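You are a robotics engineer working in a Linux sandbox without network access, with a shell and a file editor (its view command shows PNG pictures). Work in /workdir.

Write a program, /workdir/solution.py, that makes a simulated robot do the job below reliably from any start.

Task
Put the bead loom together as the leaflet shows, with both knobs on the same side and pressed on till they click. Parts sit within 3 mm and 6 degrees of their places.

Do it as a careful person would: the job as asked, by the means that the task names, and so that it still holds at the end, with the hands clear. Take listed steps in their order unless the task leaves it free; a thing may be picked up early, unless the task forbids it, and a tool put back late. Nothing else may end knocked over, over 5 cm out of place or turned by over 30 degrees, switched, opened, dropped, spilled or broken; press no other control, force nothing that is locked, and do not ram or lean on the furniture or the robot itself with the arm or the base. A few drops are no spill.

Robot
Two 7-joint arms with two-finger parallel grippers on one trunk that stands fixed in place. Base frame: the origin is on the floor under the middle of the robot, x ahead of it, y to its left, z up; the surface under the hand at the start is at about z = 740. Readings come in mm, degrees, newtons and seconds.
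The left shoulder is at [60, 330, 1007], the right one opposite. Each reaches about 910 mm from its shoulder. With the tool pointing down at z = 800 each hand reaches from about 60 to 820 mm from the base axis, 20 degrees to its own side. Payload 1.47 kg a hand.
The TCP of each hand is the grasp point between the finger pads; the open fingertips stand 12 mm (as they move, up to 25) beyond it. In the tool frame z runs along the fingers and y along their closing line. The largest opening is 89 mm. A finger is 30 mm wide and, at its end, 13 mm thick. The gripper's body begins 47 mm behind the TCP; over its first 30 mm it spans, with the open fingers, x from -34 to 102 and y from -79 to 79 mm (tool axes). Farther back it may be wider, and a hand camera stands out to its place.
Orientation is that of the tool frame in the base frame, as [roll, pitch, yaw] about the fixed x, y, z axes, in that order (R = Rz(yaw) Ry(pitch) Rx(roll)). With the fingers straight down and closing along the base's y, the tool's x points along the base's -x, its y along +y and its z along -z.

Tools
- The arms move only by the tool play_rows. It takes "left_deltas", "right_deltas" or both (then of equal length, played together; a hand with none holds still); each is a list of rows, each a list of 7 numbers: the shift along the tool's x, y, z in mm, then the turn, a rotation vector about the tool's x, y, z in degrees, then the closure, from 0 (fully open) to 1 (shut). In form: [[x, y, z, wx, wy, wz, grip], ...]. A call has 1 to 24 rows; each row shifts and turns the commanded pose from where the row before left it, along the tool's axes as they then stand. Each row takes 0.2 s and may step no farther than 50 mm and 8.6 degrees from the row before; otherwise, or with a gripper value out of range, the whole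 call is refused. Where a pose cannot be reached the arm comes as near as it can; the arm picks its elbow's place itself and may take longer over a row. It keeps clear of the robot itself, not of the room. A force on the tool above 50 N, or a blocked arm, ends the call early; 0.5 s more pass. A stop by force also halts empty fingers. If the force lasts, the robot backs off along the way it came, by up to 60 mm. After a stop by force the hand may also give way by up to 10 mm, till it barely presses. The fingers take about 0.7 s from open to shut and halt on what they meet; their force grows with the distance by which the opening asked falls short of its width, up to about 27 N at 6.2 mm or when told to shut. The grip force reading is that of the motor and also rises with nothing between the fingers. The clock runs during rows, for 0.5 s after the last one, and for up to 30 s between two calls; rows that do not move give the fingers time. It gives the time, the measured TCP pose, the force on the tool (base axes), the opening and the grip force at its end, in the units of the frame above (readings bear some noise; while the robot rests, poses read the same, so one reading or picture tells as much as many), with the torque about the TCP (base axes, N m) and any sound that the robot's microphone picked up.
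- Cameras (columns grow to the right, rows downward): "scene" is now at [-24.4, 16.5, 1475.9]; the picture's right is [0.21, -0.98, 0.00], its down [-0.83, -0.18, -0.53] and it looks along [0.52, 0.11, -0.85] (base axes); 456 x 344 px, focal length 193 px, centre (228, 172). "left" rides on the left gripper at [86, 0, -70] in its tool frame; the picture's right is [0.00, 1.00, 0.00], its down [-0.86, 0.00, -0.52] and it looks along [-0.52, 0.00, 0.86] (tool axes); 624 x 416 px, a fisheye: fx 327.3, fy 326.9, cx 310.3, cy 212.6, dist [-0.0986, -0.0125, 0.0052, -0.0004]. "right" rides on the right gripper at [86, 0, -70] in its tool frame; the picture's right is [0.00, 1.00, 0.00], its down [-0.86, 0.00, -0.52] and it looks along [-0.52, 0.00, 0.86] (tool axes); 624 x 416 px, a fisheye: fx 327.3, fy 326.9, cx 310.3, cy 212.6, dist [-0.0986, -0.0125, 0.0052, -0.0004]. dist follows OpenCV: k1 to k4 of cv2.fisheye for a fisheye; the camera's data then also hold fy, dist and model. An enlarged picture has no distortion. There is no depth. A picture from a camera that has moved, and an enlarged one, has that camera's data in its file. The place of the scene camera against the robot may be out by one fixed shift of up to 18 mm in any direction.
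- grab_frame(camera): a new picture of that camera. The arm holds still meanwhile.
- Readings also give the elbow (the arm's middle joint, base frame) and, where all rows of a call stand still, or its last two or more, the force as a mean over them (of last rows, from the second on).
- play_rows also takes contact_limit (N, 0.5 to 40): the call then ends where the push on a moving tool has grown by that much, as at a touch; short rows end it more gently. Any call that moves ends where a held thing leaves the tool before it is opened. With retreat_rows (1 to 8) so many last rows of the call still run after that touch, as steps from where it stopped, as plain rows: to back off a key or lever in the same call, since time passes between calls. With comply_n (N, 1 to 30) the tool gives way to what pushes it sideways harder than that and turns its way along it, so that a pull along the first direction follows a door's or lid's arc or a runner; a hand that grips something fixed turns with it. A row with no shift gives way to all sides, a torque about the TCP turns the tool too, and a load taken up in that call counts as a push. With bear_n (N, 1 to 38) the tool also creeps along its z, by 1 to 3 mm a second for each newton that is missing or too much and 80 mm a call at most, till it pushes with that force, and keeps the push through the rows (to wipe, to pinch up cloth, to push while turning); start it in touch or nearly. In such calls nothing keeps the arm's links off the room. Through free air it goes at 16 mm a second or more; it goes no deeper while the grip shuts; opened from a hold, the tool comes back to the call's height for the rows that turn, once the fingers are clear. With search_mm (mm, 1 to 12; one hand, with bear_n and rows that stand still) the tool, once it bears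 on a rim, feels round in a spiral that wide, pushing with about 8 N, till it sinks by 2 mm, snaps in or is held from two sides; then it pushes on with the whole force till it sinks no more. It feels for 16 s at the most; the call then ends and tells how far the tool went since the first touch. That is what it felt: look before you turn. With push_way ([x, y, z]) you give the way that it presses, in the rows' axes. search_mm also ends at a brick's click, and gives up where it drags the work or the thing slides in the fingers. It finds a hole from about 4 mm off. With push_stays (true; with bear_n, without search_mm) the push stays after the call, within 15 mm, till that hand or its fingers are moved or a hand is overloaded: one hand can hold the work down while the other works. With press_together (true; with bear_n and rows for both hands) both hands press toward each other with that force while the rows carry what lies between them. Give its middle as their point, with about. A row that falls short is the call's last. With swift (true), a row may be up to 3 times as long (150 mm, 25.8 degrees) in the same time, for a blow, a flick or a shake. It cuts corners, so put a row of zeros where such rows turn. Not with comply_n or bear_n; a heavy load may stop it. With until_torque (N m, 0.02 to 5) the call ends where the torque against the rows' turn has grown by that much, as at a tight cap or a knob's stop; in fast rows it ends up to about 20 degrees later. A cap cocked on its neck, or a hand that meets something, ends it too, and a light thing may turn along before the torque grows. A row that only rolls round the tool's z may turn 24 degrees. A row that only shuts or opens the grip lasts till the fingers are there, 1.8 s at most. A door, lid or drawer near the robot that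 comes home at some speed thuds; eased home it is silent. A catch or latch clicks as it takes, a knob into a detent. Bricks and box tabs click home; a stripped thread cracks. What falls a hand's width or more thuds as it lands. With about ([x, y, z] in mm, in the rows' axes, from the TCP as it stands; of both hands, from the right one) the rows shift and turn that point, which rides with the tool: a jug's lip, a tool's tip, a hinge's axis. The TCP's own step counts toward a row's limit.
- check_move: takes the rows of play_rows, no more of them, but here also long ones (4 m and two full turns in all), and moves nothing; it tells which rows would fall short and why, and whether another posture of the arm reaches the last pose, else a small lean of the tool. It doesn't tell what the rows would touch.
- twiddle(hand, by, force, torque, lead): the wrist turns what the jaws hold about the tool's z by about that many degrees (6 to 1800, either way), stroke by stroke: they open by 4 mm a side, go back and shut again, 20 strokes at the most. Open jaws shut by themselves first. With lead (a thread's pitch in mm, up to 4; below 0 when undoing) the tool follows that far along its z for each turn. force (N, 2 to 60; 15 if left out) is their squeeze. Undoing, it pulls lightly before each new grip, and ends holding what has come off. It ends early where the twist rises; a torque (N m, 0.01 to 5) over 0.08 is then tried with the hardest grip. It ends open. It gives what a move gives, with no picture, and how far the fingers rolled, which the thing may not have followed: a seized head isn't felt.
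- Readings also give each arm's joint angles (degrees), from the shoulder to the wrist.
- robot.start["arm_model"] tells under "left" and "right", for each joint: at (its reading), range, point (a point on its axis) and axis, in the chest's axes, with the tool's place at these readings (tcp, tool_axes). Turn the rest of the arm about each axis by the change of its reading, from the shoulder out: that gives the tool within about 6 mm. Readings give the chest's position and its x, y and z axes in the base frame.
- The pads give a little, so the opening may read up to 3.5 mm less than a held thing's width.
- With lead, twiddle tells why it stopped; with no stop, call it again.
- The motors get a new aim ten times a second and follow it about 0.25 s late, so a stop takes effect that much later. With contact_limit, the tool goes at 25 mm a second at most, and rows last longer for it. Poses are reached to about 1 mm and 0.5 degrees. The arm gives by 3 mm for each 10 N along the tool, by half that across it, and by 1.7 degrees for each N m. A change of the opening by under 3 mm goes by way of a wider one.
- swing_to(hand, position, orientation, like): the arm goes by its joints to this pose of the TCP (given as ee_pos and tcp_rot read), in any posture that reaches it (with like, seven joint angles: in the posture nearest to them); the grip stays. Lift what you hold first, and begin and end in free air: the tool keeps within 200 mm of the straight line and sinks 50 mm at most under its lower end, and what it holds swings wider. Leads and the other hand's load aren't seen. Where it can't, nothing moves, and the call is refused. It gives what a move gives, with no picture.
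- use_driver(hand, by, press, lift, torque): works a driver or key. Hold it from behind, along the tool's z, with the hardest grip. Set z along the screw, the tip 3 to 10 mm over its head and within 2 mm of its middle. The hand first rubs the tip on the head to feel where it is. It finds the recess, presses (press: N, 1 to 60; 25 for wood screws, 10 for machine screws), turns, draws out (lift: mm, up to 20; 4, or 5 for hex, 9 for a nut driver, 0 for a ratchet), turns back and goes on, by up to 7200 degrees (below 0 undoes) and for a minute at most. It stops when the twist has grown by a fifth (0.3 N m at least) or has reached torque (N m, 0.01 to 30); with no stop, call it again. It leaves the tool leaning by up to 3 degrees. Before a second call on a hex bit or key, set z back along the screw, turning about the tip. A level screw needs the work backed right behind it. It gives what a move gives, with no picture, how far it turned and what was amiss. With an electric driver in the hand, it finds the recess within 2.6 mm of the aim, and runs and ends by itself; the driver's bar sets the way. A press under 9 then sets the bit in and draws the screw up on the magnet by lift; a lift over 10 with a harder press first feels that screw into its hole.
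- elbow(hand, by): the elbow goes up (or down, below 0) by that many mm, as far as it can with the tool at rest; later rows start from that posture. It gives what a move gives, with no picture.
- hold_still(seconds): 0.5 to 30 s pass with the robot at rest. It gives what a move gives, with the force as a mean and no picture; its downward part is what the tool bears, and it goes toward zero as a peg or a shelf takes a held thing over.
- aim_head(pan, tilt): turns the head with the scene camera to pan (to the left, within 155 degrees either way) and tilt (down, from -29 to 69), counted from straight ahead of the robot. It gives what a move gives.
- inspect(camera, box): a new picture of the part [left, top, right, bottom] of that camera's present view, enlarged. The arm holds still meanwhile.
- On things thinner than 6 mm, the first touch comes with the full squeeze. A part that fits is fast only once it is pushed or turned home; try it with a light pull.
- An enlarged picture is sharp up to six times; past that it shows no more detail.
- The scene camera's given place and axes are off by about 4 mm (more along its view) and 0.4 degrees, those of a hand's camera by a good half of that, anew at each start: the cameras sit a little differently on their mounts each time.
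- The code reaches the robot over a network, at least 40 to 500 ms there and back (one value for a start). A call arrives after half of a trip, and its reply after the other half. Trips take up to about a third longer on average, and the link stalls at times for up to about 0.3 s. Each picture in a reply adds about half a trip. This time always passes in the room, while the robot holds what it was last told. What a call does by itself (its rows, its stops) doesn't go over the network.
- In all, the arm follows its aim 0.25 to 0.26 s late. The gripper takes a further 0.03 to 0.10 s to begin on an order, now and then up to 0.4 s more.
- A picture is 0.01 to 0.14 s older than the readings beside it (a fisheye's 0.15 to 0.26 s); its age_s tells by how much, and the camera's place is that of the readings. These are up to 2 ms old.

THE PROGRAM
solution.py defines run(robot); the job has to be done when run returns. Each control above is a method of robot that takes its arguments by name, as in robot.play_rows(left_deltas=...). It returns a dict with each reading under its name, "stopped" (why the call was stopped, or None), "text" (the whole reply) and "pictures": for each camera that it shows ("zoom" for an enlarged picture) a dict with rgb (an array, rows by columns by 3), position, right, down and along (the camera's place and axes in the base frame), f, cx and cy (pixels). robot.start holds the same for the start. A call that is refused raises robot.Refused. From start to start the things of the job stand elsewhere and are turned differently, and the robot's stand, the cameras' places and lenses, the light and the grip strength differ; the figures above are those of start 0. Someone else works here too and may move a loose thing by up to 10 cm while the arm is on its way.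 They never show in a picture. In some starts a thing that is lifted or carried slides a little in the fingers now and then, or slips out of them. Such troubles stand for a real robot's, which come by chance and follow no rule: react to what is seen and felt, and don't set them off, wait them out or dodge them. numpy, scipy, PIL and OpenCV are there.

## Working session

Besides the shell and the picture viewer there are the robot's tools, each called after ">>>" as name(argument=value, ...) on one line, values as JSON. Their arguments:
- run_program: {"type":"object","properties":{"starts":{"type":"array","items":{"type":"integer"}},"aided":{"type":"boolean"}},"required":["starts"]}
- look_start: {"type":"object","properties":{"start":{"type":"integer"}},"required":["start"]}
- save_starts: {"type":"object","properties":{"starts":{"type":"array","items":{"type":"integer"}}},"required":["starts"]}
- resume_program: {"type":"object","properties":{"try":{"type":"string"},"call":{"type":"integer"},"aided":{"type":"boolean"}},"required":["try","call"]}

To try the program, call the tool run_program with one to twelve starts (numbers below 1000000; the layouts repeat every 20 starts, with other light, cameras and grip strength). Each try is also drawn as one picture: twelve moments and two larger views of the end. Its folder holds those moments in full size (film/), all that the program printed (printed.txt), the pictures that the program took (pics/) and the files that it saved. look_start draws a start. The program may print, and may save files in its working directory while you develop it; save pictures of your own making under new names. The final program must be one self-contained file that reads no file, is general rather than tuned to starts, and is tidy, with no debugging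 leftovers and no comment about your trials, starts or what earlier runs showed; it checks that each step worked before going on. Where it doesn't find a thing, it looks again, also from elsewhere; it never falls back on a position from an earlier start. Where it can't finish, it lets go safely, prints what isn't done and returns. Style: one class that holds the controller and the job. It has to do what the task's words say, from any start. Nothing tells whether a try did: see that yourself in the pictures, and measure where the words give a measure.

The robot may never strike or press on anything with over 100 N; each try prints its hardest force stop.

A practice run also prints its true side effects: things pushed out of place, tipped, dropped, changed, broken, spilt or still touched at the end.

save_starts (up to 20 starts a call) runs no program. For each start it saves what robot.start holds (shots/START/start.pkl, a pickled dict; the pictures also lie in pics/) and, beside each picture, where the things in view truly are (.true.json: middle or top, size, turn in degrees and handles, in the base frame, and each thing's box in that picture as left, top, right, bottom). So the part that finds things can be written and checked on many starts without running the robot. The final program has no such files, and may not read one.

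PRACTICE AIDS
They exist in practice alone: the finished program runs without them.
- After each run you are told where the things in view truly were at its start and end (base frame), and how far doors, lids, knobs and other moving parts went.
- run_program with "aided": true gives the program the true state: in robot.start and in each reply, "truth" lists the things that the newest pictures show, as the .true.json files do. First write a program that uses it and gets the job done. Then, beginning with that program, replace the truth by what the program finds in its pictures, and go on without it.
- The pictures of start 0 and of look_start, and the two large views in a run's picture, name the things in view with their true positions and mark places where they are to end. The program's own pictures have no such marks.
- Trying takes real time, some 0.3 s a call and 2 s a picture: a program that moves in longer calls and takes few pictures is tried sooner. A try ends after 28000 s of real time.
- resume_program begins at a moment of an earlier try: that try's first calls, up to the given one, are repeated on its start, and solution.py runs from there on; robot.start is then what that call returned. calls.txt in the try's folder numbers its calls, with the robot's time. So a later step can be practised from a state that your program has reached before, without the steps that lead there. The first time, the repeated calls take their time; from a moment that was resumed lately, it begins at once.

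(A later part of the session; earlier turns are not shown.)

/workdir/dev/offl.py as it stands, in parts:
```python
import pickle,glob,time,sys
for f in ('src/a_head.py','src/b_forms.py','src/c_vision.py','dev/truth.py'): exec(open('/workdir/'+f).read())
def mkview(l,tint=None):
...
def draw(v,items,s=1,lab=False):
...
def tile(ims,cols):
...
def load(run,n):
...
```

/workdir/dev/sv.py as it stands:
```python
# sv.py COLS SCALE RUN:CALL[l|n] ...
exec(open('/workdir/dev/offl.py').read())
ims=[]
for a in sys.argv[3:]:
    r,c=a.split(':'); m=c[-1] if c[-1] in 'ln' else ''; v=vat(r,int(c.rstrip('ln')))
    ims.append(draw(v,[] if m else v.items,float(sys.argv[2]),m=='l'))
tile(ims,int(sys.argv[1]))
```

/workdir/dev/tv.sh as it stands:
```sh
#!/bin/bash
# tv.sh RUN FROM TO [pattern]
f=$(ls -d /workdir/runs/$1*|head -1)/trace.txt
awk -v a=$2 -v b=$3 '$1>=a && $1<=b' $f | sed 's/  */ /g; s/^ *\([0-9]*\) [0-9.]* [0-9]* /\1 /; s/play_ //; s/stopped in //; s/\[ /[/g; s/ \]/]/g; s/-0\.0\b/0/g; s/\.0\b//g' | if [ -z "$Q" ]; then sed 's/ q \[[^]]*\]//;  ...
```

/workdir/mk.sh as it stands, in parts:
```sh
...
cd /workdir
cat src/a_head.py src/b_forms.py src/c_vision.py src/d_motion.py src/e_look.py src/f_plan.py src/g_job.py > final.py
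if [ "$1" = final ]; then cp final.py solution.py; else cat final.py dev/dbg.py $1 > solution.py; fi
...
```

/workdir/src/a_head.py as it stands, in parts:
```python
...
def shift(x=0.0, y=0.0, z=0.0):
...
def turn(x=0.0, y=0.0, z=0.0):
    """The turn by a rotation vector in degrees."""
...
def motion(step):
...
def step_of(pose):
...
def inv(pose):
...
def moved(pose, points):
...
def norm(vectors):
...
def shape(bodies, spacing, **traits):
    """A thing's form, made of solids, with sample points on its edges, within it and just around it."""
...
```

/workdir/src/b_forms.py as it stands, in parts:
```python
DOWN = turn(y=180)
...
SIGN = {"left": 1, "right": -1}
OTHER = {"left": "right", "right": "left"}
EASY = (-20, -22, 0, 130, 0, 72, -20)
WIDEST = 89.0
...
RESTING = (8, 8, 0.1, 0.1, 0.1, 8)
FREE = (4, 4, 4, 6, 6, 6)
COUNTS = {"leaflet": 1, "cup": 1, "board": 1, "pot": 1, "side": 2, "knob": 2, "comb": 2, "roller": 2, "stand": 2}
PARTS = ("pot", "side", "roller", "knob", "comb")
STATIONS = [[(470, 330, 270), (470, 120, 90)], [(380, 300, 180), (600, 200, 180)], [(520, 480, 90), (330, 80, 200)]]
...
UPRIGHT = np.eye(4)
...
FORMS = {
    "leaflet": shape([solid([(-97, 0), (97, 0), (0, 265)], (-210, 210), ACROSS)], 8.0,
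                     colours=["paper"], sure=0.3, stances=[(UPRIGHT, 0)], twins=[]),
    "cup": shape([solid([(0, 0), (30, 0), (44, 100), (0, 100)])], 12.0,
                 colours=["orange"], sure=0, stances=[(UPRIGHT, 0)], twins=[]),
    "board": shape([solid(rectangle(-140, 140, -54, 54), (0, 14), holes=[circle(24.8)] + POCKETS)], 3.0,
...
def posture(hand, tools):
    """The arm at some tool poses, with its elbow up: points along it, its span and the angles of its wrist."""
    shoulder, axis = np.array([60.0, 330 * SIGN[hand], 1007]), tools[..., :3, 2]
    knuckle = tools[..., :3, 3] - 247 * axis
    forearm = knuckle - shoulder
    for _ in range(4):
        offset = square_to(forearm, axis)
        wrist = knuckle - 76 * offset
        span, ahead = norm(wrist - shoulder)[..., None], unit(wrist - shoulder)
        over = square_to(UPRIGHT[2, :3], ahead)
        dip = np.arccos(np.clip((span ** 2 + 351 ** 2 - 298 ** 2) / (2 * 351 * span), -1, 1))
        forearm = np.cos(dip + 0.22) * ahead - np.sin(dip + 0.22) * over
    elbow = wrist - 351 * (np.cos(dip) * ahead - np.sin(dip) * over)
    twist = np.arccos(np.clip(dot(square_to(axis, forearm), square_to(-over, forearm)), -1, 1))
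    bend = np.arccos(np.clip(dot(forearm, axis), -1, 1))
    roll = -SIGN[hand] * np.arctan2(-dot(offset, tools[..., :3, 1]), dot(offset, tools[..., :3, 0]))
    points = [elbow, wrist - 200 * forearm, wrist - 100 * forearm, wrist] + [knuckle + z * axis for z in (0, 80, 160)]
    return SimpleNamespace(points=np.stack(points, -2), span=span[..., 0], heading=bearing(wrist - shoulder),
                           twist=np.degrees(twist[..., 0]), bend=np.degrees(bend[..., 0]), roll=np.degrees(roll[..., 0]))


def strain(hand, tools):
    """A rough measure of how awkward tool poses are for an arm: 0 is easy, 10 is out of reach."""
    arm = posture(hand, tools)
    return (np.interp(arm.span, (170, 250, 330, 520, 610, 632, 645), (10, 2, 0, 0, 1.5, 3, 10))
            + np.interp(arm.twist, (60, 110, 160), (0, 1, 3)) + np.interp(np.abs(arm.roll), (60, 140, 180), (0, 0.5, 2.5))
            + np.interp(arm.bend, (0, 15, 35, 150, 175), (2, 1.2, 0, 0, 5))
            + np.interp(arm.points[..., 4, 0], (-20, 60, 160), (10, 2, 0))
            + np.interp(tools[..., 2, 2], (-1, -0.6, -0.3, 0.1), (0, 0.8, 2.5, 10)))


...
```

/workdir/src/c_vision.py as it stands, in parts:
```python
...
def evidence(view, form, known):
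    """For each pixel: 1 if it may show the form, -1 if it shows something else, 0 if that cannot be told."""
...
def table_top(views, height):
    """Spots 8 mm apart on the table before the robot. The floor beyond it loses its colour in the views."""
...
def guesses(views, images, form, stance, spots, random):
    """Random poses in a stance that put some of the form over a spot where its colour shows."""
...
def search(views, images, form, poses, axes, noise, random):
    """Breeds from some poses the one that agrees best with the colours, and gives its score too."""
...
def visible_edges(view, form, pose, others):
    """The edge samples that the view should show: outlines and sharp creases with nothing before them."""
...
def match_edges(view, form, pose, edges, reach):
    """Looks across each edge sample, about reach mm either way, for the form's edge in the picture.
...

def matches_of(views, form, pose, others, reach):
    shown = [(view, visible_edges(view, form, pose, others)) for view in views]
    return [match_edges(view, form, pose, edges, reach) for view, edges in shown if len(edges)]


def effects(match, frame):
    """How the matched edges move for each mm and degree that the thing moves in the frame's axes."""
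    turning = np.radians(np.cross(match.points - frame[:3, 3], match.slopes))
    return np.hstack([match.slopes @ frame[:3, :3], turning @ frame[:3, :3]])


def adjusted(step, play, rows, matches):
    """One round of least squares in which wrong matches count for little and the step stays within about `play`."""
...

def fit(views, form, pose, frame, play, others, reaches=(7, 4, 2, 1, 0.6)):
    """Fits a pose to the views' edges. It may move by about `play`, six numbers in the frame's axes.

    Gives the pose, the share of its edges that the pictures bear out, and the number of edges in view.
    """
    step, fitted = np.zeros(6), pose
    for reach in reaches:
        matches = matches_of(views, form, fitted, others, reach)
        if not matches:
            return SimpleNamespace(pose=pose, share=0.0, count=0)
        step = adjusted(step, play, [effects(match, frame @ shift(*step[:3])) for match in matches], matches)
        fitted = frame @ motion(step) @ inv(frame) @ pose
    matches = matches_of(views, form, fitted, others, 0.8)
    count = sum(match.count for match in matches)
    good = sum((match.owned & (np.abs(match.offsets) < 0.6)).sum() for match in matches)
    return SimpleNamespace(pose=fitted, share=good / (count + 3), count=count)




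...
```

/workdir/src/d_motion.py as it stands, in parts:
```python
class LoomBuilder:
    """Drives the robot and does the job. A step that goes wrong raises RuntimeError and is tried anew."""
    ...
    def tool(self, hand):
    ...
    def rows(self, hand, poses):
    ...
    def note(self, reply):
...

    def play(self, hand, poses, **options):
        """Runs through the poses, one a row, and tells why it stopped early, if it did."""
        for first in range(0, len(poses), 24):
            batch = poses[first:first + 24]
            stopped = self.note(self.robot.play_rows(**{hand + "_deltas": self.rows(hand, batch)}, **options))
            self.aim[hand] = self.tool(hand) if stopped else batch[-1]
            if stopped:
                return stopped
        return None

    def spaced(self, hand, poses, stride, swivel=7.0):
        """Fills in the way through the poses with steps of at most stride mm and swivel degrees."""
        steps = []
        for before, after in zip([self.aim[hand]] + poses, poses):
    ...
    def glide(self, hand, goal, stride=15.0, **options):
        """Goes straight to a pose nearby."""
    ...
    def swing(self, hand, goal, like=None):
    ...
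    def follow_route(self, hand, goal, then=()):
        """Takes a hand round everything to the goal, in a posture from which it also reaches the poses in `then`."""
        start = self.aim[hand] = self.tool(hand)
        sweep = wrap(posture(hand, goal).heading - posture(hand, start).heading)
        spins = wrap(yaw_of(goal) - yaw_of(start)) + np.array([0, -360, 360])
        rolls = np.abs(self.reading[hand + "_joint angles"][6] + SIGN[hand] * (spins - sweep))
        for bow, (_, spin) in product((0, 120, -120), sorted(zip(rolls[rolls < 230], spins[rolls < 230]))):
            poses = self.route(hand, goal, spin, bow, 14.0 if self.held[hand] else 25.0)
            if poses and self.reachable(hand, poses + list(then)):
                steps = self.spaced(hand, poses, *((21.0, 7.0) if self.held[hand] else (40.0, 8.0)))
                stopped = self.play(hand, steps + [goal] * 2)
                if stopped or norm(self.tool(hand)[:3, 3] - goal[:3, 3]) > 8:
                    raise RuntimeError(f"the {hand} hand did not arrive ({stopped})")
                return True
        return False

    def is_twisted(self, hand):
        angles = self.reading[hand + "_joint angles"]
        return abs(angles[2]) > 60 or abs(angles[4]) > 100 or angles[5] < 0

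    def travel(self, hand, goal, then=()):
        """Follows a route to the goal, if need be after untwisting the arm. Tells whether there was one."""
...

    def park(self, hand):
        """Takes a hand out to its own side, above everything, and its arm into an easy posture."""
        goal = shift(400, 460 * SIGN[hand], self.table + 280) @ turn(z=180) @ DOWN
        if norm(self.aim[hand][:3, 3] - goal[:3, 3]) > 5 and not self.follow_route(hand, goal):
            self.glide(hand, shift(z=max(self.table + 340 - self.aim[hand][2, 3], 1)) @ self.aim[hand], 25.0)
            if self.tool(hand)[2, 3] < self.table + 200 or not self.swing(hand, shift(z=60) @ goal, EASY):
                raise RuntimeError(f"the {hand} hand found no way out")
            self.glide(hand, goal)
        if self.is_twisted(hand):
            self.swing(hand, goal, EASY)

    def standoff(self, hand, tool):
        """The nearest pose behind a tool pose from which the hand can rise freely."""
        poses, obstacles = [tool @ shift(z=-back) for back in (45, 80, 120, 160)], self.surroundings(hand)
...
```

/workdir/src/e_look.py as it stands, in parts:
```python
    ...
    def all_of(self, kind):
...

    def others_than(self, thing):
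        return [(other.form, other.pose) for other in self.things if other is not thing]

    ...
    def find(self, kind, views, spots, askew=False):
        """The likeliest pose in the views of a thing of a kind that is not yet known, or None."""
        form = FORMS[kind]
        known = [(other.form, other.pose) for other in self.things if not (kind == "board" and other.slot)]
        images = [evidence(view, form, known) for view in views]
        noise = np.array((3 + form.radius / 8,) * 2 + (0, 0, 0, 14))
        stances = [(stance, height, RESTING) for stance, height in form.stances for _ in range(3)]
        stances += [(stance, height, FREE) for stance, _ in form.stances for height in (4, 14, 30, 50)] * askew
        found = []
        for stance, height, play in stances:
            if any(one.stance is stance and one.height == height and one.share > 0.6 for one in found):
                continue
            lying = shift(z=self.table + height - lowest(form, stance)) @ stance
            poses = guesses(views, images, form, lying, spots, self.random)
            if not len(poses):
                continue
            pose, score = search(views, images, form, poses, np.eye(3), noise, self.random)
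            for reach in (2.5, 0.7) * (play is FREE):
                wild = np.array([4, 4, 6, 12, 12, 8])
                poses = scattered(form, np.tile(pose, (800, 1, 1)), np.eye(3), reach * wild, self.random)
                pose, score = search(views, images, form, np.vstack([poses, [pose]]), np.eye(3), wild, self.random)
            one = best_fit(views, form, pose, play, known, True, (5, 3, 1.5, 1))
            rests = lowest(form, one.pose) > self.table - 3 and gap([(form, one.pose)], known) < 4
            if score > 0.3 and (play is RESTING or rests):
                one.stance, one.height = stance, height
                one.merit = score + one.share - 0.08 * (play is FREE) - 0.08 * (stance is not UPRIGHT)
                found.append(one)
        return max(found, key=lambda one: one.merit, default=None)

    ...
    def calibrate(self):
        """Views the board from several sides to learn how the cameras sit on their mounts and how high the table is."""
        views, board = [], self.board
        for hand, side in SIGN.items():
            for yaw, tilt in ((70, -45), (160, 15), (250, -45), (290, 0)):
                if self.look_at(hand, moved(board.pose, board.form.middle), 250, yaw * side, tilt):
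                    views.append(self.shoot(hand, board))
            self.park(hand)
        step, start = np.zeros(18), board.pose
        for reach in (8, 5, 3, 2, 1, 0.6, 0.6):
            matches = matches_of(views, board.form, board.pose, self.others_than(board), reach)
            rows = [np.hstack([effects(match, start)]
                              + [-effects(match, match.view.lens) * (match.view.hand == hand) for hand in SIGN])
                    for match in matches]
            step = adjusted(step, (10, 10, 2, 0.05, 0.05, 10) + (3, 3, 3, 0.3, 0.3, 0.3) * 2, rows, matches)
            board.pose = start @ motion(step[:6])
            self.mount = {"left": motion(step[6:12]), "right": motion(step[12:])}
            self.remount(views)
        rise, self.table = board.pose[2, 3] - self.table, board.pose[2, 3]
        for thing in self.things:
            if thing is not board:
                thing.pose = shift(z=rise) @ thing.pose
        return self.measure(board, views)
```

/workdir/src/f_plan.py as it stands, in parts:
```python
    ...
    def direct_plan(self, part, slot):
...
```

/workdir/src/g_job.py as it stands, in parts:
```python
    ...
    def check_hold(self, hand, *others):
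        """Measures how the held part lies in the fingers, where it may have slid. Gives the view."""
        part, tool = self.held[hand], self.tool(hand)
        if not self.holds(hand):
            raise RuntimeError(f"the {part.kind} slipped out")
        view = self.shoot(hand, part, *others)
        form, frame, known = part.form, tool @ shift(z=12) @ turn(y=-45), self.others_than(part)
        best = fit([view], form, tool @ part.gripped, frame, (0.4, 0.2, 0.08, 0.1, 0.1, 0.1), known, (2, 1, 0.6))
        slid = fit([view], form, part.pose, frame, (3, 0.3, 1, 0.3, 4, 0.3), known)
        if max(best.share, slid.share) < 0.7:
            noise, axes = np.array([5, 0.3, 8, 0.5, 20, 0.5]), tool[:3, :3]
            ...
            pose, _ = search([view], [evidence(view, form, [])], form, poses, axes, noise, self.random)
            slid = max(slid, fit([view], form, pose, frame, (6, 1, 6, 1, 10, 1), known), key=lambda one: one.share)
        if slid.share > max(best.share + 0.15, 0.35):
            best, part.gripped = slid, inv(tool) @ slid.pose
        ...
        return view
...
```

```bash
cd /workdir; python - <<'E'
import re
def sub(f,a,b,n=1):
    s=open(f).read(); assert s.count(a)>=1,(f,a); open(f,'w').write(s.replace(a,b) if n==0 else s.replace(a,b,n))
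f='src/c_vision.py'
s=open(f).read()
i=s.index('def matches_of'); j=s.index('def effects')
s=s[:i]+'''def matches_of(views, shapes, others, reach):
    matches = []
    for view, (form, pose) in product(views, shapes):
        edges = visible_edges(view, form, pose, others + [shape for shape in shapes if shape[1] is not pose])
        if len(edges):
            matches.append(match_edges(view, form, pose, edges, reach))
    return matches


'''+s[j:]
i=s.index('def fit(')
s=s[:i]+'''def fit(views, shapes, play, others, reaches=(7, 4, 2, 1, 0.6), frame=None):
    """Fits some shapes as one body to the views' edges. It may move by about `play`, six numbers in the frame's axes.

    Gives the first shape's pose, the share of the edges that the pictures bear out, and the number of edges in view.
    """
    frame = shift(*moved(shapes[0][1], shapes[0][0].middle)) if frame is None else frame
    step, fitted = np.zeros(6), shapes
    for reach in reaches:
        if not (matches := matches_of(views, fitted, others, reach)):
            return SimpleNamespace(pose=shapes[0][1], share=0.0, count=0)
        step = adjusted(step, play, [effects(match, frame @ shift(*step[:3])) for match in matches], matches)
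        fitted = [(form, frame @ motion(step) @ inv(frame) @ pose) for form, pose in shapes]
    matches = matches_of(views, fitted, others, 0.8)
    count = sum(match.count for match in matches)
    good = sum((match.owned & (np.abs(match.offsets) < 0.6)).sum() for match in matches)
    return SimpleNamespace(pose=fitted[0][1], share=good / (count + 3), count=count)


def best_fit(views, form, pose, play, others, twins=False, reaches=(7, 4, 2, 1, 0.6)):
    """The best of the fits from a pose and, if asked, from its twins, which have to be clearly better."""
    fits = [fit(views, [(form, pose @ twin)], play, others, reaches) for twin in [UPRIGHT] + form.twins * twins]
    return max(fits, key=lambda one: (one.share - (0.15 if one is fits[0] else 0.3)) * (one.count + 1))


'''
open(f,'w').write(s)
E
cat > /tmp/t.py <<'E'
exec(open('/workdir/dev/offl.py').read())
KIND={'loom board':'board','loom side':'side','warp roller':'roller','warp comb':'comb','sealed bead pot':'pot','roller knob':'knob'}
def terr(v,kind,pose):
    c=moved(pose,FORMS[kind].middle); ts=[t for t in v.truth if KIND.get(t['name'])==kind]
    return min((c-np.array(t['centre']) for t in ts),key=norm).round(1)
SN=(1,1,0.5,0.5,0.5,0.5)
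for run,nums in (('020_start0',(76,77,78)),('020_start16',(105,106,107)),('020_start7',(46,47,48)),('020_start0',(75,)),('020_start16',(104,))):
    V=[load(run,n) for n in nums]; v=V[0]; print(run,nums)
    th=[(k,FORMS[k],p,s) for k,p,s in v.things]
    grp=[(f,p) for k,f,p,s in th if k=='board']+[(f,p) for k,f,p,s in th if k=='side' and s]
    rest=[(f,p) for k,f,p,s in th if all(p is not q for _,q in grp)]
    t=time.time(); r=fit(V,grp,RESTING,rest); print(' loom',round(r.share,2),r.count,terr(v,'board',r.pose),round(time.time()-t,1))
    D=r.pose@inv(grp[0][1]); th=[(k,f,D@p if s or k=='board' else p,s) for k,f,p,s in th]
    for k,f,p,s in th:
        if s:
            oth=[(g,q) for _,g,q,_ in th if q is not p]; o=[]
            for d in ((0,0,0),(0,0,4),(0,0,8),tuple(5*p[:3,0]),tuple(5*p[:3,1]),tuple(6*p[:3,2]),(25,20,0)):
                r=fit(V,[(f,shift(*d)@p)],SN,oth,(1.5,1,0.6)); o.append('%.2f/%d'%(r.share,r.count))
            print(' ',k,*o)
E
python /tmp/t.py
```

```text
020_start0 (76, 77, 78)
 loom 0.82 2249 [-0.7 -0.3 -0.1] 2.1
  pot 0.91/260 0.74/266 0.55/270 0.62/265 0.65/271 0.70/264 0.25/274
  side 0.93/761 0.84/873 0.49/959 0.64/716 0.40/900 0.55/922 0.16/853
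  side 0.92/720 0.57/867 0.44/961 0.72/661 0.28/987 0.51/904 0.07/1157
  knob 0.78/128 0.32/131 0.29/138 0.41/113 0.32/132 0.35/147 0.00/175
  knob 0.73/87 0.72/87 0.43/93 0.36/81 0.51/75 0.45/129 0.00/67
  comb 0.89/458 0.49/462 0.44/467 0.72/463 0.33/458 0.50/460 0.01/519
  comb 0.89/458 0.64/463 0.46/482 0.73/456 0.23/472 0.44/468 0.09/407
  roller 0.78/173 0.57/213 0.49/232 0.64/186 0.60/163 0.76/160 0.28/271
  roller 0.83/208 0.62/233 0.38/287 0.52/257 0.52/257 0.70/200 0.05/437
020_start16 (105, 106, 107)
 loom 0.72 2089 [-0.3  1.1 -0.3] 1.5
  pot 0.94/261 0.78/265 0.63/270 0.71/265 0.65/272 0.75/267 0.30/274
  side 0.88/786 0.78/851 0.44/973 0.61/729 0.38/881 0.54/926 0.03/1043
  side 0.69/725 0.54/825 0.56/899 0.59/675 0.34/847 0.59/867 0.11/791
  knob 0.67/126 0.57/127 0.40/134 0.56/125 0.36/129 0.29/147 0.00/213
  roller 0.82/165 0.63/215 0.47/265 0.54/189 0.64/179 0.68/176 0.07/386
  roller 0.75/216 0.64/203 0.41/307 0.46/225 0.51/271 0.59/234 0.19/295
  comb 0.92/459 0.84/460 0.40/475 0.75/452 0.30/469 0.46/476 0.01/505
  knob 0.75/114 0.71/116 0.50/130 0.40/104 0.61/116 0.45/143 0.02/166
  comb 0.80/439 0.63/450 0.37/451 0.65/434 0.16/454 0.40/449 0.04/413
020_start7 (46, 47, 48)
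 loom 0.88 2616 [0.6 0.5 0.1] 1.5
  pot 0.90/262 0.72/265 0.52/270 0.55/271 0.56/269 0.69/265 0.21/272
  side 0.94/884 0.70/962 0.64/982 0.66/949 0.35/864 0.69/972 0.07/792
  side 0.94/1080 0.84/1110 0.56/1152 0.72/1085 0.36/1152 0.65/1135 0.02/1271
  roller 0.77/420 0.49/441 0.49/480 0.44/435 0.60/423 0.59/421 0.30/509
  roller 0.63/338 0.49/377 0.41/386 0.55/367 0.50/371 0.63/332 0.16/381
020_start0 (75,)
 loom 0.84 855 [-0.8 -0.5  0.1] 0.5
  pot 0.64/84 0.84/86 0.67/87 0.68/88 0.84/83 0.76/88 0.29/79
  side 0.82/235 0.76/263 0.69/284 0.77/211 0.88/238 0.73/273 0.44/317
  side 0.86/425 0.82/445 0.72/453 0.85/402 0.51/435 0.75/453 0.23/440
  knob 0.00/1 0.00/2 0.00/4 0.00/3 0.00/6 0.00/4 0.00/66
  knob 0.27/12 0.44/13 0.24/18 0.00/8 0.00/2 0.23/19 0.00/24
  comb 0.86/136 0.61/142 0.58/139 0.69/130 0.45/136 0.60/140 0.00/155
  comb 0.87/131 0.79/133 0.78/134 0.82/129 0.78/131 0.80/134 0.00/73
  roller 0.72/29 0.03/36 0.09/63 0.00/4 0.63/32 0.71/28 0.48/105
  roller 0.77/102 0.80/104 0.83/105 0.81/102 0.88/94 0.86/101 0.00/180
020_start16 (104,)
 loom 0.84 702 [-0.4  0.4 -0.3] 0.5
  pot 0.93/84 0.90/86 0.68/88 0.79/87 0.85/83 0.84/88 0.33/77
  side 0.95/320 0.79/356 0.72/377 0.75/316 0.58/336 0.78/362 0.05/371
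  side 0.79/251 0.69/273 0.64/293 0.64/255 0.89/197 0.62/285 0.24/305
  knob 0.76/42 0.52/41 0.44/42 0.42/42 0.57/43 0.32/56 0.02/56
  roller 0.88/75 0.88/75 0.57/74 0.86/74 0.73/75 0.89/76 0.00/174
  roller 0.00/2 0.00/13 0.02/39 0.00/24 0.00/14 0.00/0 0.27/104
  comb 0.88/140 0.47/142 0.42/144 0.70/142 0.78/140 0.44/144 0.04/156
  knob 0.85/56 0.57/51 0.58/52 0.61/56 0.56/51 0.90/56 0.00/56
  comb 0.89/130 0.84/130 0.80/130 0.80/130 0.81/130 0.82/130 0.00/97
```

```bash
cd /workdir; python dev/sv.py 3 1.0 020_start16:567 020_start16:571 020_start16:574 020_start0:403 020_start0:407 020_start0:411; W=250 dev/tv.sh 020_start16 0 60 '< calib'; W=250 dev/tv.sh 020_start0 0 60 '< calib'
```

```text
(no output)
```

View /workdir/pics/z.png

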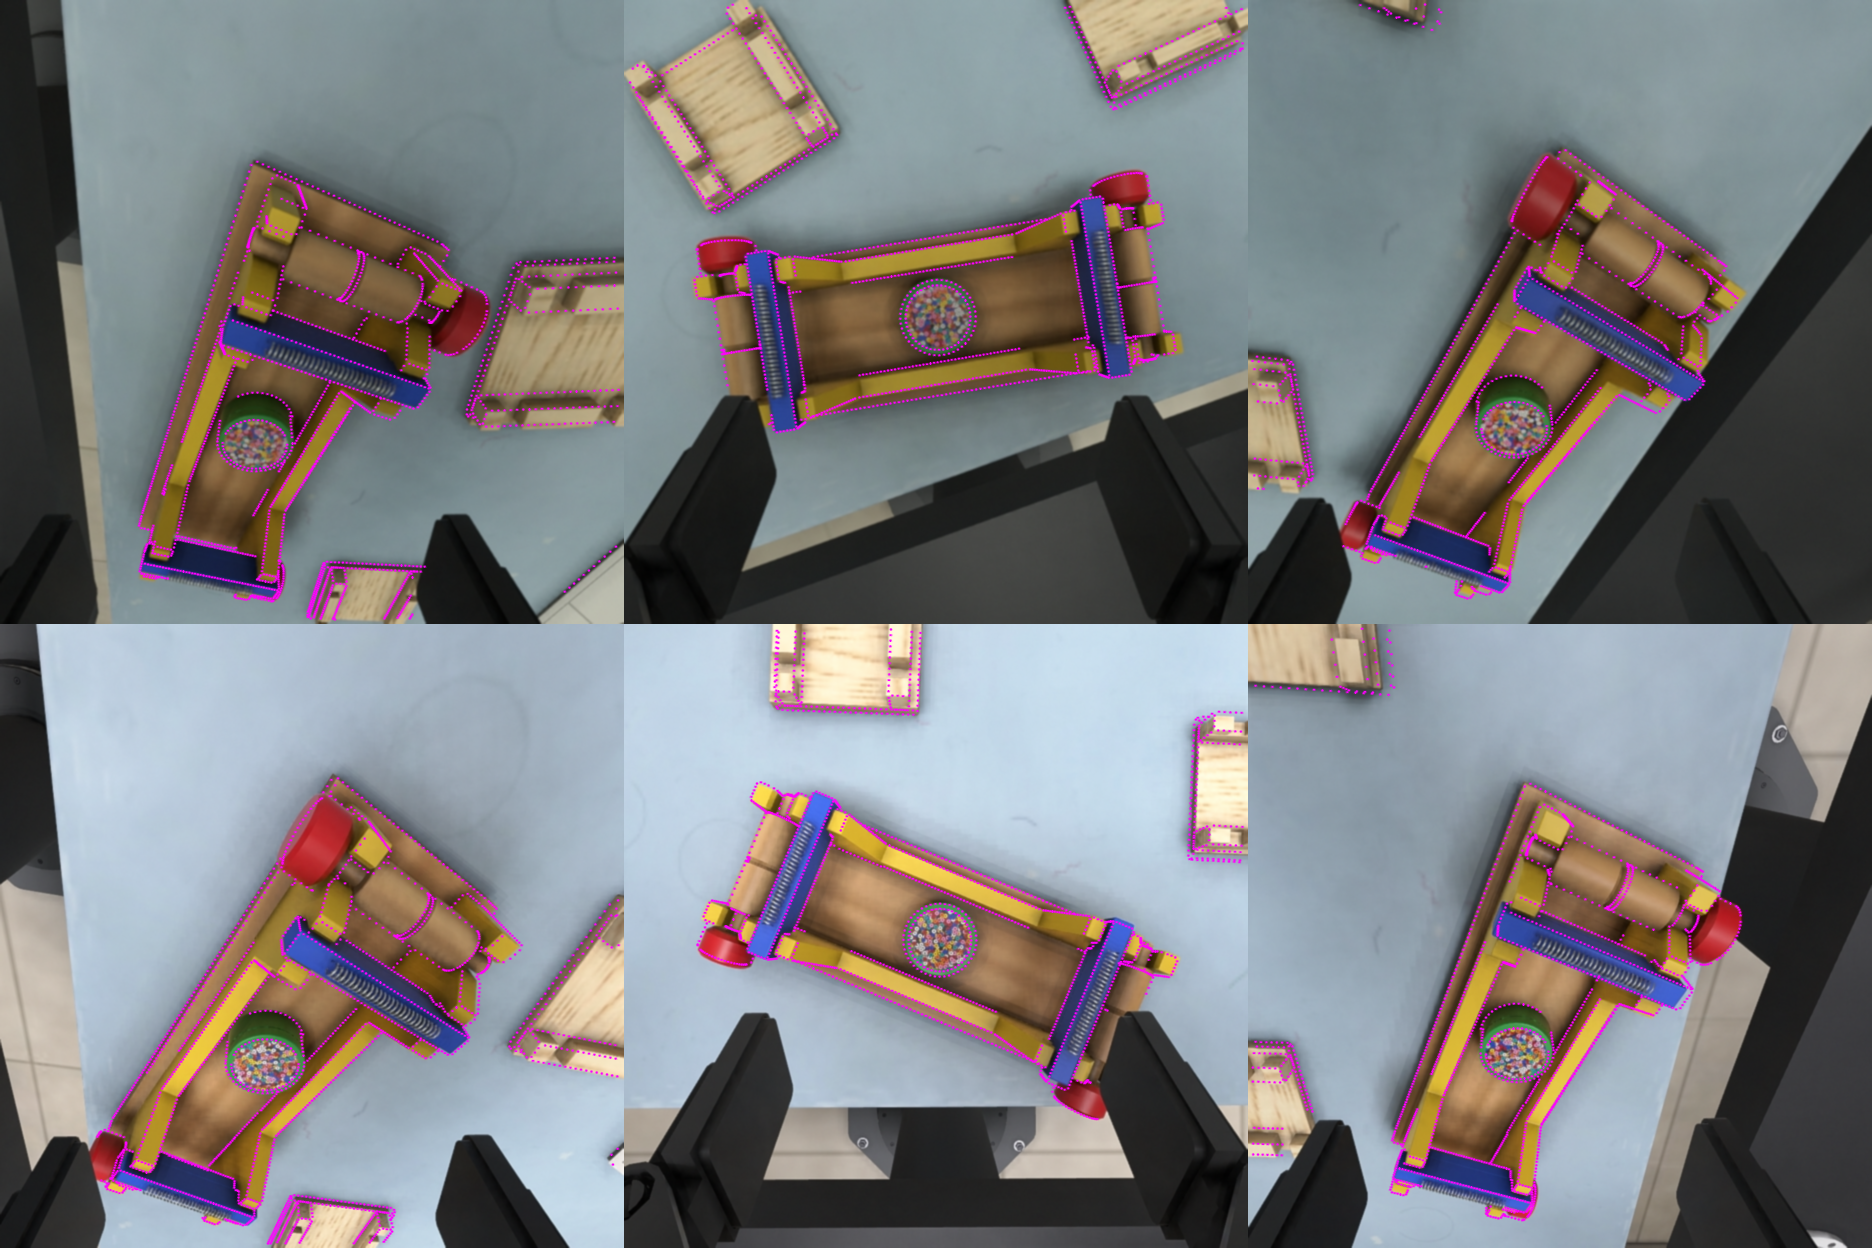

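```bash
cd /workdir; grep -h '< calib' runs/020*/trace.txt runs/015*/trace.txt | cut -c1-200
```

```text
 80  202.5    54 < calibrate True [[0.23, 1.15, -3.72, -0.13, -0.06, -0.17], [-1.11, -2.16, -2.98, 0.1, 0.32, 0.2]] table 740.00
108  282.8    89 < calibrate True [[-0.79, -0.13, -1.42, -0.08, -0.43, -0.04], [0.4, 0.37, -0.71, -0.06, 0.07, -0.02]] table 739.71
 67  159.2    43 < calibrate True [[1.67, 1.29, 0.39, 0.02, 0.0, -0.07], [-2.07, 0.95, -0.3, 0.14, 0.2, 0.1]] table 740.10
 62  166.7    45 < calibrate True [[-1.34, 0.91, 1.23, -0.05, -0.09, -0.17], [-1.48, 1.05, -3.37, 0.06, 0.22, -0.16]] table 740.08
 62  149.8    25 < calibrate True [[0.36, -1.69, 0.74, 0.03, -0.14, -0.04], [0.29, 1.51, -2.43, 0.15, -0.05, -0.05]] table 740.09
```

```bash
cd /workdir; cat > dev/ed.py <<'E'
def sub(f,a,b):
    f='/workdir/src/'+f; s=open(f).read(); assert s.count(a)==1,(f,s.count(a),a); open(f,'w').write(s.replace(a,b))
def meth(f,name,new):
    """replace a method (or function) by new text"""
    import re
    f='/workdir/src/'+f; s=open(f).read()
    m=re.search(r'^( *)def '+name+r'\(.*?(?=\n+\1(?:def |# )|\n+(?:def |class |[A-Z]+ =)|\n*\Z)',s,re.S|re.M); assert m,name
    open(f,'w').write(s[:m.start()]+new.strip('\n')+s[m.end():])
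E
cat > /tmp/e.py <<'E'
exec(open('/workdir/dev/ed.py').read())
sub('b_forms.py','FREE = (4, 4, 4, 6, 6, 6)\n','FREE = (4, 4, 4, 6, 6, 6)\nSNUG = (1, 1, 0.5, 0.5, 0.5, 0.5)\n')
sub('b_forms.py','''            + np.interp(arm.points[..., 4, 0], (-20, 60, 160), (10, 2, 0))
''','''            + np.interp(arm.points[..., 4, 0], (-20, 60, 160), (10, 2, 0))
            + np.interp(norm(arm.points[..., 4, :] - SHOULDERS[OTHER[hand]]), (140, 200, 280), (10, 2, 0))
''')
sub('b_forms.py','''    shoulder, axis = np.array([60.0, 330 * SIGN[hand], 1007]), tools[..., :3, 2]''','''    shoulder, axis = SHOULDERS[hand], tools[..., :3, 2]''')
sub('b_forms.py','EASY = (','SHOULDERS = {hand: np.array([60.0, 330 * side, 1007]) for hand, side in SIGN.items()}\nEASY = (')
f='d_motion.py'
meth(f,'play','''
    def play(self, hand, poses, **options):
        """Runs through the poses, one a row, and tells why it stopped early, if it did."""
        for first in range(0, len(poses), 24):
            batch = poses[first:first + 24]
            stopped = self.note(self.robot.play_rows(**{hand + "_deltas": self.rows(hand, batch)}, **options))
            miss = step_of(inv(batch[-1]) @ self.tool(hand))
            if stopped or norm(miss[:3]) > 8 or norm(miss[3:]) > 5:
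                self.aim[hand] = self.tool(hand)
                return stopped or "it fell short"
            self.aim[hand] = batch[-1]
        return None
''')
sub(f,'''                stopped = self.play(hand, steps + [goal] * 2)
                if stopped or norm(self.tool(hand)[:3, 3] - goal[:3, 3]) > 8:
                    raise RuntimeError(f"the {hand} hand did not arrive ({stopped})")
                return True
''','''                stopped = self.play(hand, steps + [goal] * 2)
                if self.reading["stopped"]:
                    raise RuntimeError(f"the {hand} hand was stopped on its way: {stopped}")
                return not stopped
''')
meth(f,'is_twisted','''
    def is_twisted(self, hand):
        angles = self.reading[hand + "_joint angles"]
        return abs(angles[2]) > 45 or abs(angles[4]) > 100 or angles[5] < 0
''')
meth(f,'park','''
    def park(self, hand):
        """Takes a hand out to its own side, above everything, and its arm into an easy posture."""
        goal = shift(400, 460 * SIGN[hand], self.table + 280) @ turn(z=180) @ DOWN
        if norm(self.aim[hand][:3, 3] - goal[:3, 3]) > 5 and not self.follow_route(hand, goal):
            self.glide(hand, shift(z=max(self.table + 340 - self.aim[hand][2, 3], 1)) @ self.aim[hand], 25.0)
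            if self.tool(hand)[2, 3] > self.table + 200:
                self.swing(hand, shift(z=60) @ goal, EASY)
            if not self.follow_route(hand, goal):
                raise RuntimeError(f"the {hand} hand found no way out")
        if self.is_twisted(hand):
            self.swing(hand, goal, EASY)
''')
f='e_look.py'
sub(f,'''        stances = [(stance, height, RESTING) for stance, height in form.stances for _ in range(3)]
''','''        stances = [(stance, height, RESTING) for stance, height in form.stances[:2 if askew else 1] for _ in range(3)]
''')
sub(f,'''        images = [evidence(view, form, known) for view in views]
''','''        hiding = [shape for shape in known if kind != "roller" or shape[0] is not FORMS["stand"]]
        images = [evidence(view, form, hiding) for view in views]
''')
sub(f,'''matches_of(views, board.form, board.pose, self.others_than(board), reach)''','''matches_of(views, [(board.form, board.pose)], self.others_than(board), reach)''')
meth(f,'others_than','''
    def others_than(self, *things):
        return [(other.form, other.pose) for other in self.things if all(other is not thing for thing in things)]
''')
f='g_job.py'
sub(f,'''best = fit([view], form, tool @ part.gripped, frame, (0.4, 0.2, 0.08, 0.1, 0.1, 0.1), known, (2, 1, 0.6))''','''best = fit([view], [(form, tool @ part.gripped)], (0.4, 0.2, 0.08, 0.1, 0.1, 0.1), known, (2, 1, 0.6), frame)''')
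sub(f,'''slid = fit([view], form, part.pose, frame, (3, 0.3, 1, 0.3, 4, 0.3), known)''','''slid = fit([view], [(form, part.pose)], (3, 0.3, 1, 0.3, 4, 0.3), known, frame=frame)''')
sub(f,'''            slid = max(slid, fit([view], form, pose, frame, (6, 1, 6, 1, 10, 1), known), key=lambda one: one.share)''','''            far = fit([view], [(form, pose)], (6, 1, 6, 1, 10, 1), known, frame=frame)
            slid = far if far.share > slid.share else slid''')
E
python /tmp/e.py; W=170 dev/tv.sh 020_start16 345 382 'fit\|< meas\|!\|> adv\|< check_h\|> grasp\|< grasp\|plan\|check:' | head -40;  W=170 dev/tv.sh 020_start16 276 345 '< find\|< meas\|!\|> adv\|> exam\|> seek\|forget' | head -40; W=170 dev/tv.sh 020_start16 0 108 '< find\|!'
```

```text
347 fit fit(0.78,455)<356.1 233.5 739.7|0 0 166.1>
347 fit fit(0.48,495)<356 233.7 768.7|-180 0 -13.8>
347 fit fit(0.26,462)<358.2 245.6 745.7|90 0 -9.8>
347 fit fit(0.23,453)<353.2 218.2 745.7|90 0 168.3>
347 fit fit(0.27,461)<357.9 245.1 745.7|90 0 -9.4>
347 fit fit(0.23,453)<352.9 218.1 745.7|90 0 168.4>
347 fit fit(0.27,461)<357.9 245.1 745.7|90 0 -9.4>
347 fit fit(0.24,453)<353 218.1 745.7|90 0 168.3>
347 fit fit(0.36,515)<356 231.6 739.4|12.5 2.5 164.1>
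347 fit fit(0.36,527)<357 241 762.2|155.3 -2.2 -15.8>
347 fit fit(0.77,461)<356.3 234.4 739.5|2.8 0.2 -13.9>
347 fit fit(0.46,566)<353.8 225.2 761.7|155.8 -0.2 166.1>
347 fit fit(0.77,461)<356.3 234.4 739.4|2.9 0.3 -13.9>
347 fit fit(0.43,566)<354.6 225 761.8|155.7 -1.2 166.2>
347 fit fit(0.83,446)<356.1 233 740.1|1.3 0.2 166.1>
347 fit fit(0.32,543)<357.1 241 762.5|156.9 -1.5 -14>
347 fit fit(0.00,0)<482 184.9 762.2|81.5 -40.7 -36.2>
347 fit fit(0.00,0)<462.8 163.4 765.5|98.5 40.7 143.8>
347 < find fit(0.78,455)<356.1 233.5 739.7|0 0 166.1> comberr[0.1 0.5 -0.8] yaw 76/166.1 tilt 0
347 < direct_plan plan(left,5.5,w32,grip<-8.4 0 32|180 -45 0>,<310 -210.4 771.7|180 -45 40.5> <412.6 80.2 797.9|140.8 37.8 -36.9>) 
347 < direct_plan plan(left,5.5,w32,grip<-8.4 0 32|180 -45 0>,<310 -210.4 771.7|180 -45 40.5> <412.6 80.2 797.9|140.8 37.8 -36.9>) 
347 > grasp left knob<316.4 -205 739.6|0 0 -169.5> <310 -210.4 771.7|180 -45 40.5> 32
349 check: left hand would fall short: row 13, 14 (row 13: the arm would meet the other arm; short by 30 mm and 3 degrees; another posture of the arm reaches the last pos
350 check: left hand would fall short: row 16, 17 (row 16: the arm would meet the other arm; short by 22 mm and 2 degrees; another posture of the arm reaches the last pos
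351 check: left hand would fall short: row 13, 14, 15, 16, 17 (row 13: the arm would meet the other arm; short by 21 mm and 2 degrees; another posture of the arm reaches 
351 ! grasp there is no way to the knob
351 ! advance there is no way to the knob
351 > advance slot:knob<46 0 0|0 90 0>
351 < direct_plan plan(right,6.6,w32,grip<13.9 0 29.1|180 -60 180>,<322.4 -217.6 768.7|-180 -60 115.5> <409 76.6 804.6|-179.9 30 -10.3>) 
351 < direct_plan plan(right,6.6,w32,grip<13.9 0 29.1|180 -60 180>,<322.4 -217.6 768.7|-180 -60 115.5> <409 76.6 804.6|-179.9 30 -10.3>) 
353 > grasp right knob<316.4 -205 739.6|0 0 -169.5> <322.4 -217.6 768.7|-180 -60 115.5> 32
358 fit fit(0.76,56)<316.3 -205.1 739.6|0 0 -171.6>
358 < measure True knob<316.3 -205.1 739.6|0 0 -171.6>err[0.3 -0.1 -0.4] yaw 158/-171.6 tilt 0
361 fit fit(0.73,56)<316.4 -205.5 739.6|0 0 -171>
361 < measure True knob<316.4 -205.5 739.6|0 0 -171>err[0.4 -0.5 -0.4] yaw 158/-171 tilt 0
363 < grasp <-3.5 13.1 28.7|180 -59.8 -75> 
365 fit fit(0.67,46)<316.8 -205 752.4|0.1 0.1 -171.3>
365 fit fit(0.63,46)<317 -205.5 752.1|2.4 0.8 -171.3>
365 fit fit(0.59,46)<317.3 -205.7 752|3.1 1.8 -172.1>
365 < check_hold view#72 <-17.7 0.1 26.5|-121.1 -12.9 -82.3>err[-0.2 -0. -0.6] yaw 158/-171.3 tilt 0
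276 > advance slot:knob<46 0 0|0 90 0>
276 > seek
287 < find fit(0.97,151)<316.4 -204.4 739.6|0 0 -147> knoberr[0.4 0.6 -0.4] yaw 158/-147 tilt 0
287 > examine knob <316.4 -204.4 739.6|0 0 -147>
311 < find fit(0.86,264)<316.4 -205 739.6|0 0 -169.5> knoberr[0.4 -0. -0.4] yaw 158/-169.5 tilt 0
336 < find fit(0.74,537)<356.3 233.5 739.8|0 0 166> comberr[0.3 0.5 -0.7] yaw 76/166 tilt 0
336 > examine comb <356.3 233.5 739.8|0 0 166>
28 < find fit(0.24,369)<848.9 -101.1 740|0 0 -84> leaflet
28 < find fit(0.88,1306)<313.9 -27.8 740|0 0 -99.5> boarderr[-0.1 -0.8 0.] yaw -100/-99.5 tilt 0
28 < find fit(0.81,288)<611.3 157.3 740|0 0 -130> poterr[1.3 0.3 0.] yaw 38/-130 tilt 0
28 < find fit(0.86,958)<467.2 51.4 750.5|0 0 -77.3> sideerr[0.2 4.4 -0.3] yaw -78/-77.3 tilt 0
28 < find fit(0.89,1076)<526.5 58.9 750.5|0 0 102.2> sideerr[0.5 -1.1 -0.2] yaw -78/102.2 tilt 0
28 < find fit(0.97,120)<351.2 -242.6 740|0 0 -78.3> knoberr[0.2 0.4 0.] yaw 139/-78.3 tilt 0
28 < find fit(0.97,102)<442.9 -369.2 740|0 0 -120> knoberr[-0.1 -0.2 -0.] yaw -140/-120 tilt 0
28 < find fit(0.86,354)<468 -276 761|-180 0 -175.1> rollererr[-1. 0.5 0.] yaw -85/-175.1 tilt 90
28 < find fit(0.62,407)<462.9 -213.1 761|0 0 5.5> rollererr[10.9 4.5 -0.] yaw -85/5.5 tilt 90
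46 < find fit(0.51,951)<771.1 -106.7 740|-0.1 0 -88.8> leaflet
46 < find fit(0.29,208)<801.6 503.8 740|0 0 -45.2> cup
46 < find fit(0.60,652)<421.6 373 740|0 0 -132.2> comberr[3.6 2. -0.5] yaw 135/-132.2 tilt 0
```

```bash
cd /workdir; grep 'shoot' runs/020_start16/trace.txt | head -12 | awk '{printf "%s ",$1}'; cat > /tmp/t.py <<'E'
exec(open('/workdir/dev/offl.py').read())
V=[load('020_start16',n) for n in range(4)]
tile([draw(v,[],1) for v in V[:2]]+[draw(v,[],1,True) for v in V[:2]],2)
spots=table_top(V,740.)
rng=np.random.default_rng(0); form=FORMS['comb']
images=[evidence(v,form,[]) for v in V]
for i in range(3):
    poses=guesses(V,images,form,shift(z=740),spots,rng); print(len(poses))
    if len(poses):
        p,s=search(V,images,form,poses,np.eye(3),np.array((3 + form.radius / 8,) * 2 + (0, 0, 0, 14)),rng); print(p[:3,3],s)
E
python /tmp/t.py
```

```text
8 12 21 25 32 35 41 44 50 54 61 65 200
[417.70959699 371.73830883 740.        ] 0.2412306
200
[415.96828408 370.04792472 740.        ] 0.2501987
200
[413.99605132 368.64577442 740.        ] 0.24253924
```

View /workdir/pics/z.png

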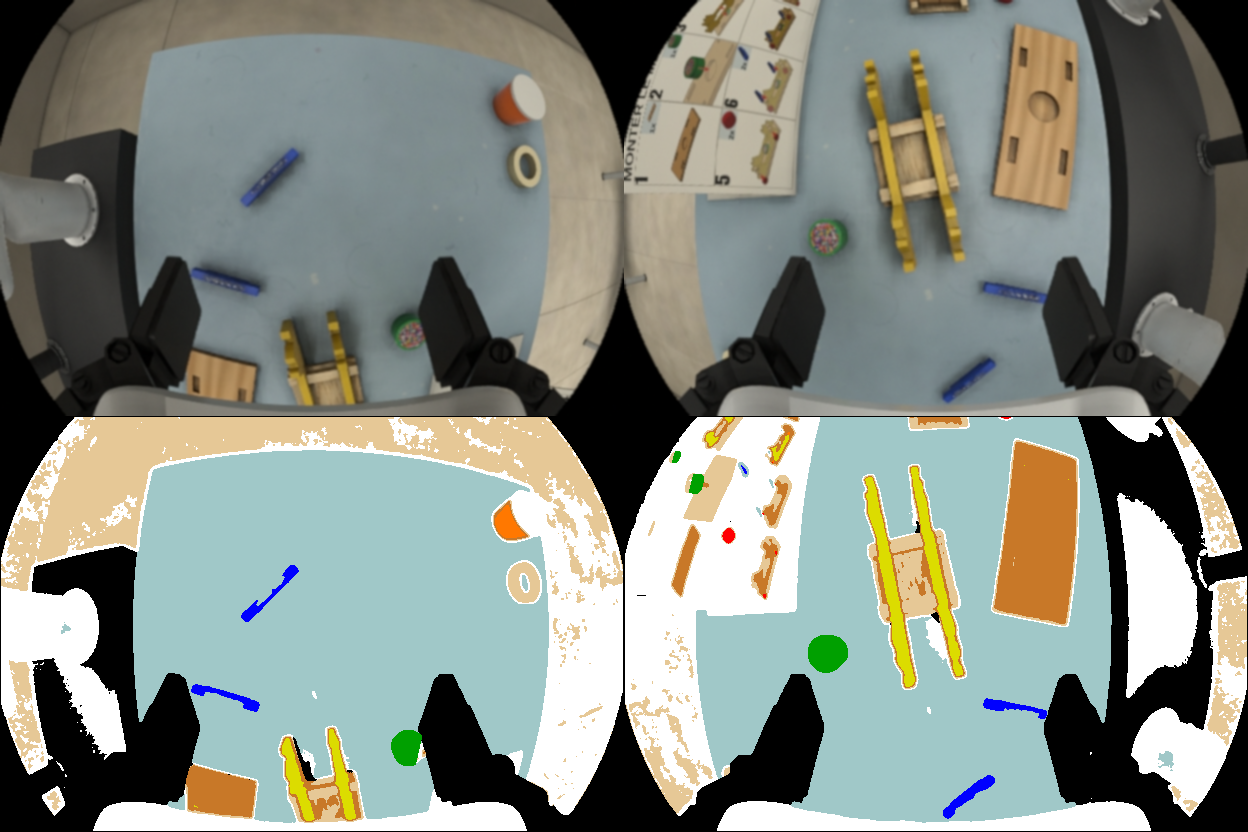

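```bash
cd /workdir; for r in 020_start0 020_start16 020_start7; do awk '{d=$3-p; p=$3; k=$4" "$5; if($4=="fit")k="fit"; T[k]+=d; N[k]++; if(d>M[k])M[k]=d} $1>410 && FILENAME~/start0/ {exit} $1>574 {exit} $1>243 && FILENAME~/start7/ {exit} END{for(k in T) if(T[k]>3) print k,N[k],T[k],M[k]}' runs/$r/trace.txt | sort -k4 -n | tr '\n' ';'; echo; done; python - <<'E'
exec(open('/workdir/dev/offl.py').read())
for k in PARTS: print(k,len(FORMS[k].grips.tools),len(FORMS[k].symmetries))
E
```

```text
fit 206 63 3;< table_plan 1 4 4;check: left 29 17 1;. play_ 219 24 8;< shoot 79 24 1;> lay_down 1 27 27;< direct_plan 86 76 7;
fit 382 153 2;check: left 29 9 1;. play_ 324 28 8;< shoot 108 37 1;< direct_plan 80 93 7;
fit 206 49 2;. play_ 137 15 8;< shoot 49 21 1;< hand_plan 1 88 88;< direct_plan 130 130 12;
pot 1440 24
side 5760 2
roller 1440 24
knob 1440 24
comb 4320 2
```

```bash
cd /workdir; cat > dev/offp.py <<'E'
import pickle,glob,time,io,sys
for f in 'a_head b_forms c_vision'.split(): exec(open('/workdir/src/'+f+'.py').read())
exec(''.join(open('/workdir/src/'+f+'.py').read() for f in 'd_motion e_look f_plan g_job'.split()))
class _U(pickle.Unpickler):
    def persistent_load(s,k): return FORMS[k]
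def ck(path):
    b=object.__new__(LoomBuilder); vars(b).update(_U(open(path,'rb')).load()); return b
E
cat > /tmp/t.py <<'E'
exec(open('/workdir/dev/offp.py').read())
N=[0]; _c=LoomBuilder.crowding
def c(*a): N[0]+=1; return _c(*a)
LoomBuilder.crowding=c
for run,mx in (('020_start0',300),('020_start16',460),('020_start7',200)):
  for p in sorted(glob.glob('/workdir/runs/%s/ck*.pkl'%run)):
    if int(p[-7:-4])>mx: continue
    b=ck(p); slot=next((s for s in b.slots if not s.part),None)
    if any(b.held.values()): continue
    for part in b.all_of(slot.kind):
        if not part.slot:
            N[0]=0; t=time.process_time(); pl=b.direct_plan(part,slot); print(p[-7:-4],slot.kind,N[0],'%.1fs'%(time.process_time()-t),pl and round(pl.cost,2),end=' | ')
  print()
E
python /tmp/t.py
```

```text
080 pot 1142 5.0s 1.9 | 100 side 329 2.6s 1.61 | 100 side 293 2.2s 1.74 | 120 side 262 2.0s 1.52 | 141 roller 89 0.8s 1.15 | 141 roller 105 0.7s 1.23 | 164 roller 103 0.5s 0.95 | 185 knob 12 1.6s 4.2 | 185 knob 14 0.7s 4.2 | 222 knob 16 0.7s 5.24 | 264 comb 88 0.8s 0.58 | 264 comb 100 0.8s 0.65 | 268 comb 88 0.9s 0.58 | 268 comb 100 0.9s 0.65 | 
108 pot 1290 6.0s 1.17 | 130 side 269 2.1s 1.5 | 130 side 231 1.5s 1.5 | 150 side 176 1.2s 1.39 | 171 roller 89 0.7s 1.5 | 171 roller 85 0.7s 1.46 | 195 roller 107 0.6s 1.19 | 217 knob 100 1.9s 3.96 | 217 knob 28 0.7s 3.47 | 256 knob 86 1.3s 5.11 | 263 knob 82 1.2s 5.11 | 267 knob 82 1.8s 5.11 | 351 knob 216 2.4s 6.59 | 451 comb 56 0.6s 0.93 | 451 comb 126 1.0s 1.55 | 
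062 pot 1570 6.2s 1.49 | 083 side 220 1.6s 1.5 | 083 side 223 2.1s 1.5 | 107 side 161 1.4s 1.56 | 136 roller 69 0.6s 4.96 | 136 roller 134 0.9s 2.54 | 145 roller 67 0.6s 4.62 | 145 roller 134 0.9s 2.54 | 166 roller 2 0.2s 0.52 | 166 roller 132 0.7s 2.54 | 174 roller 2 0.2s 0.52 | 174 roller 132 0.7s 2.54 | 178 roller 2 0.2s 0.8 | 178 roller 132 0.7s 2.54 | 199 roller 51 0.4s 1.49 | 
```

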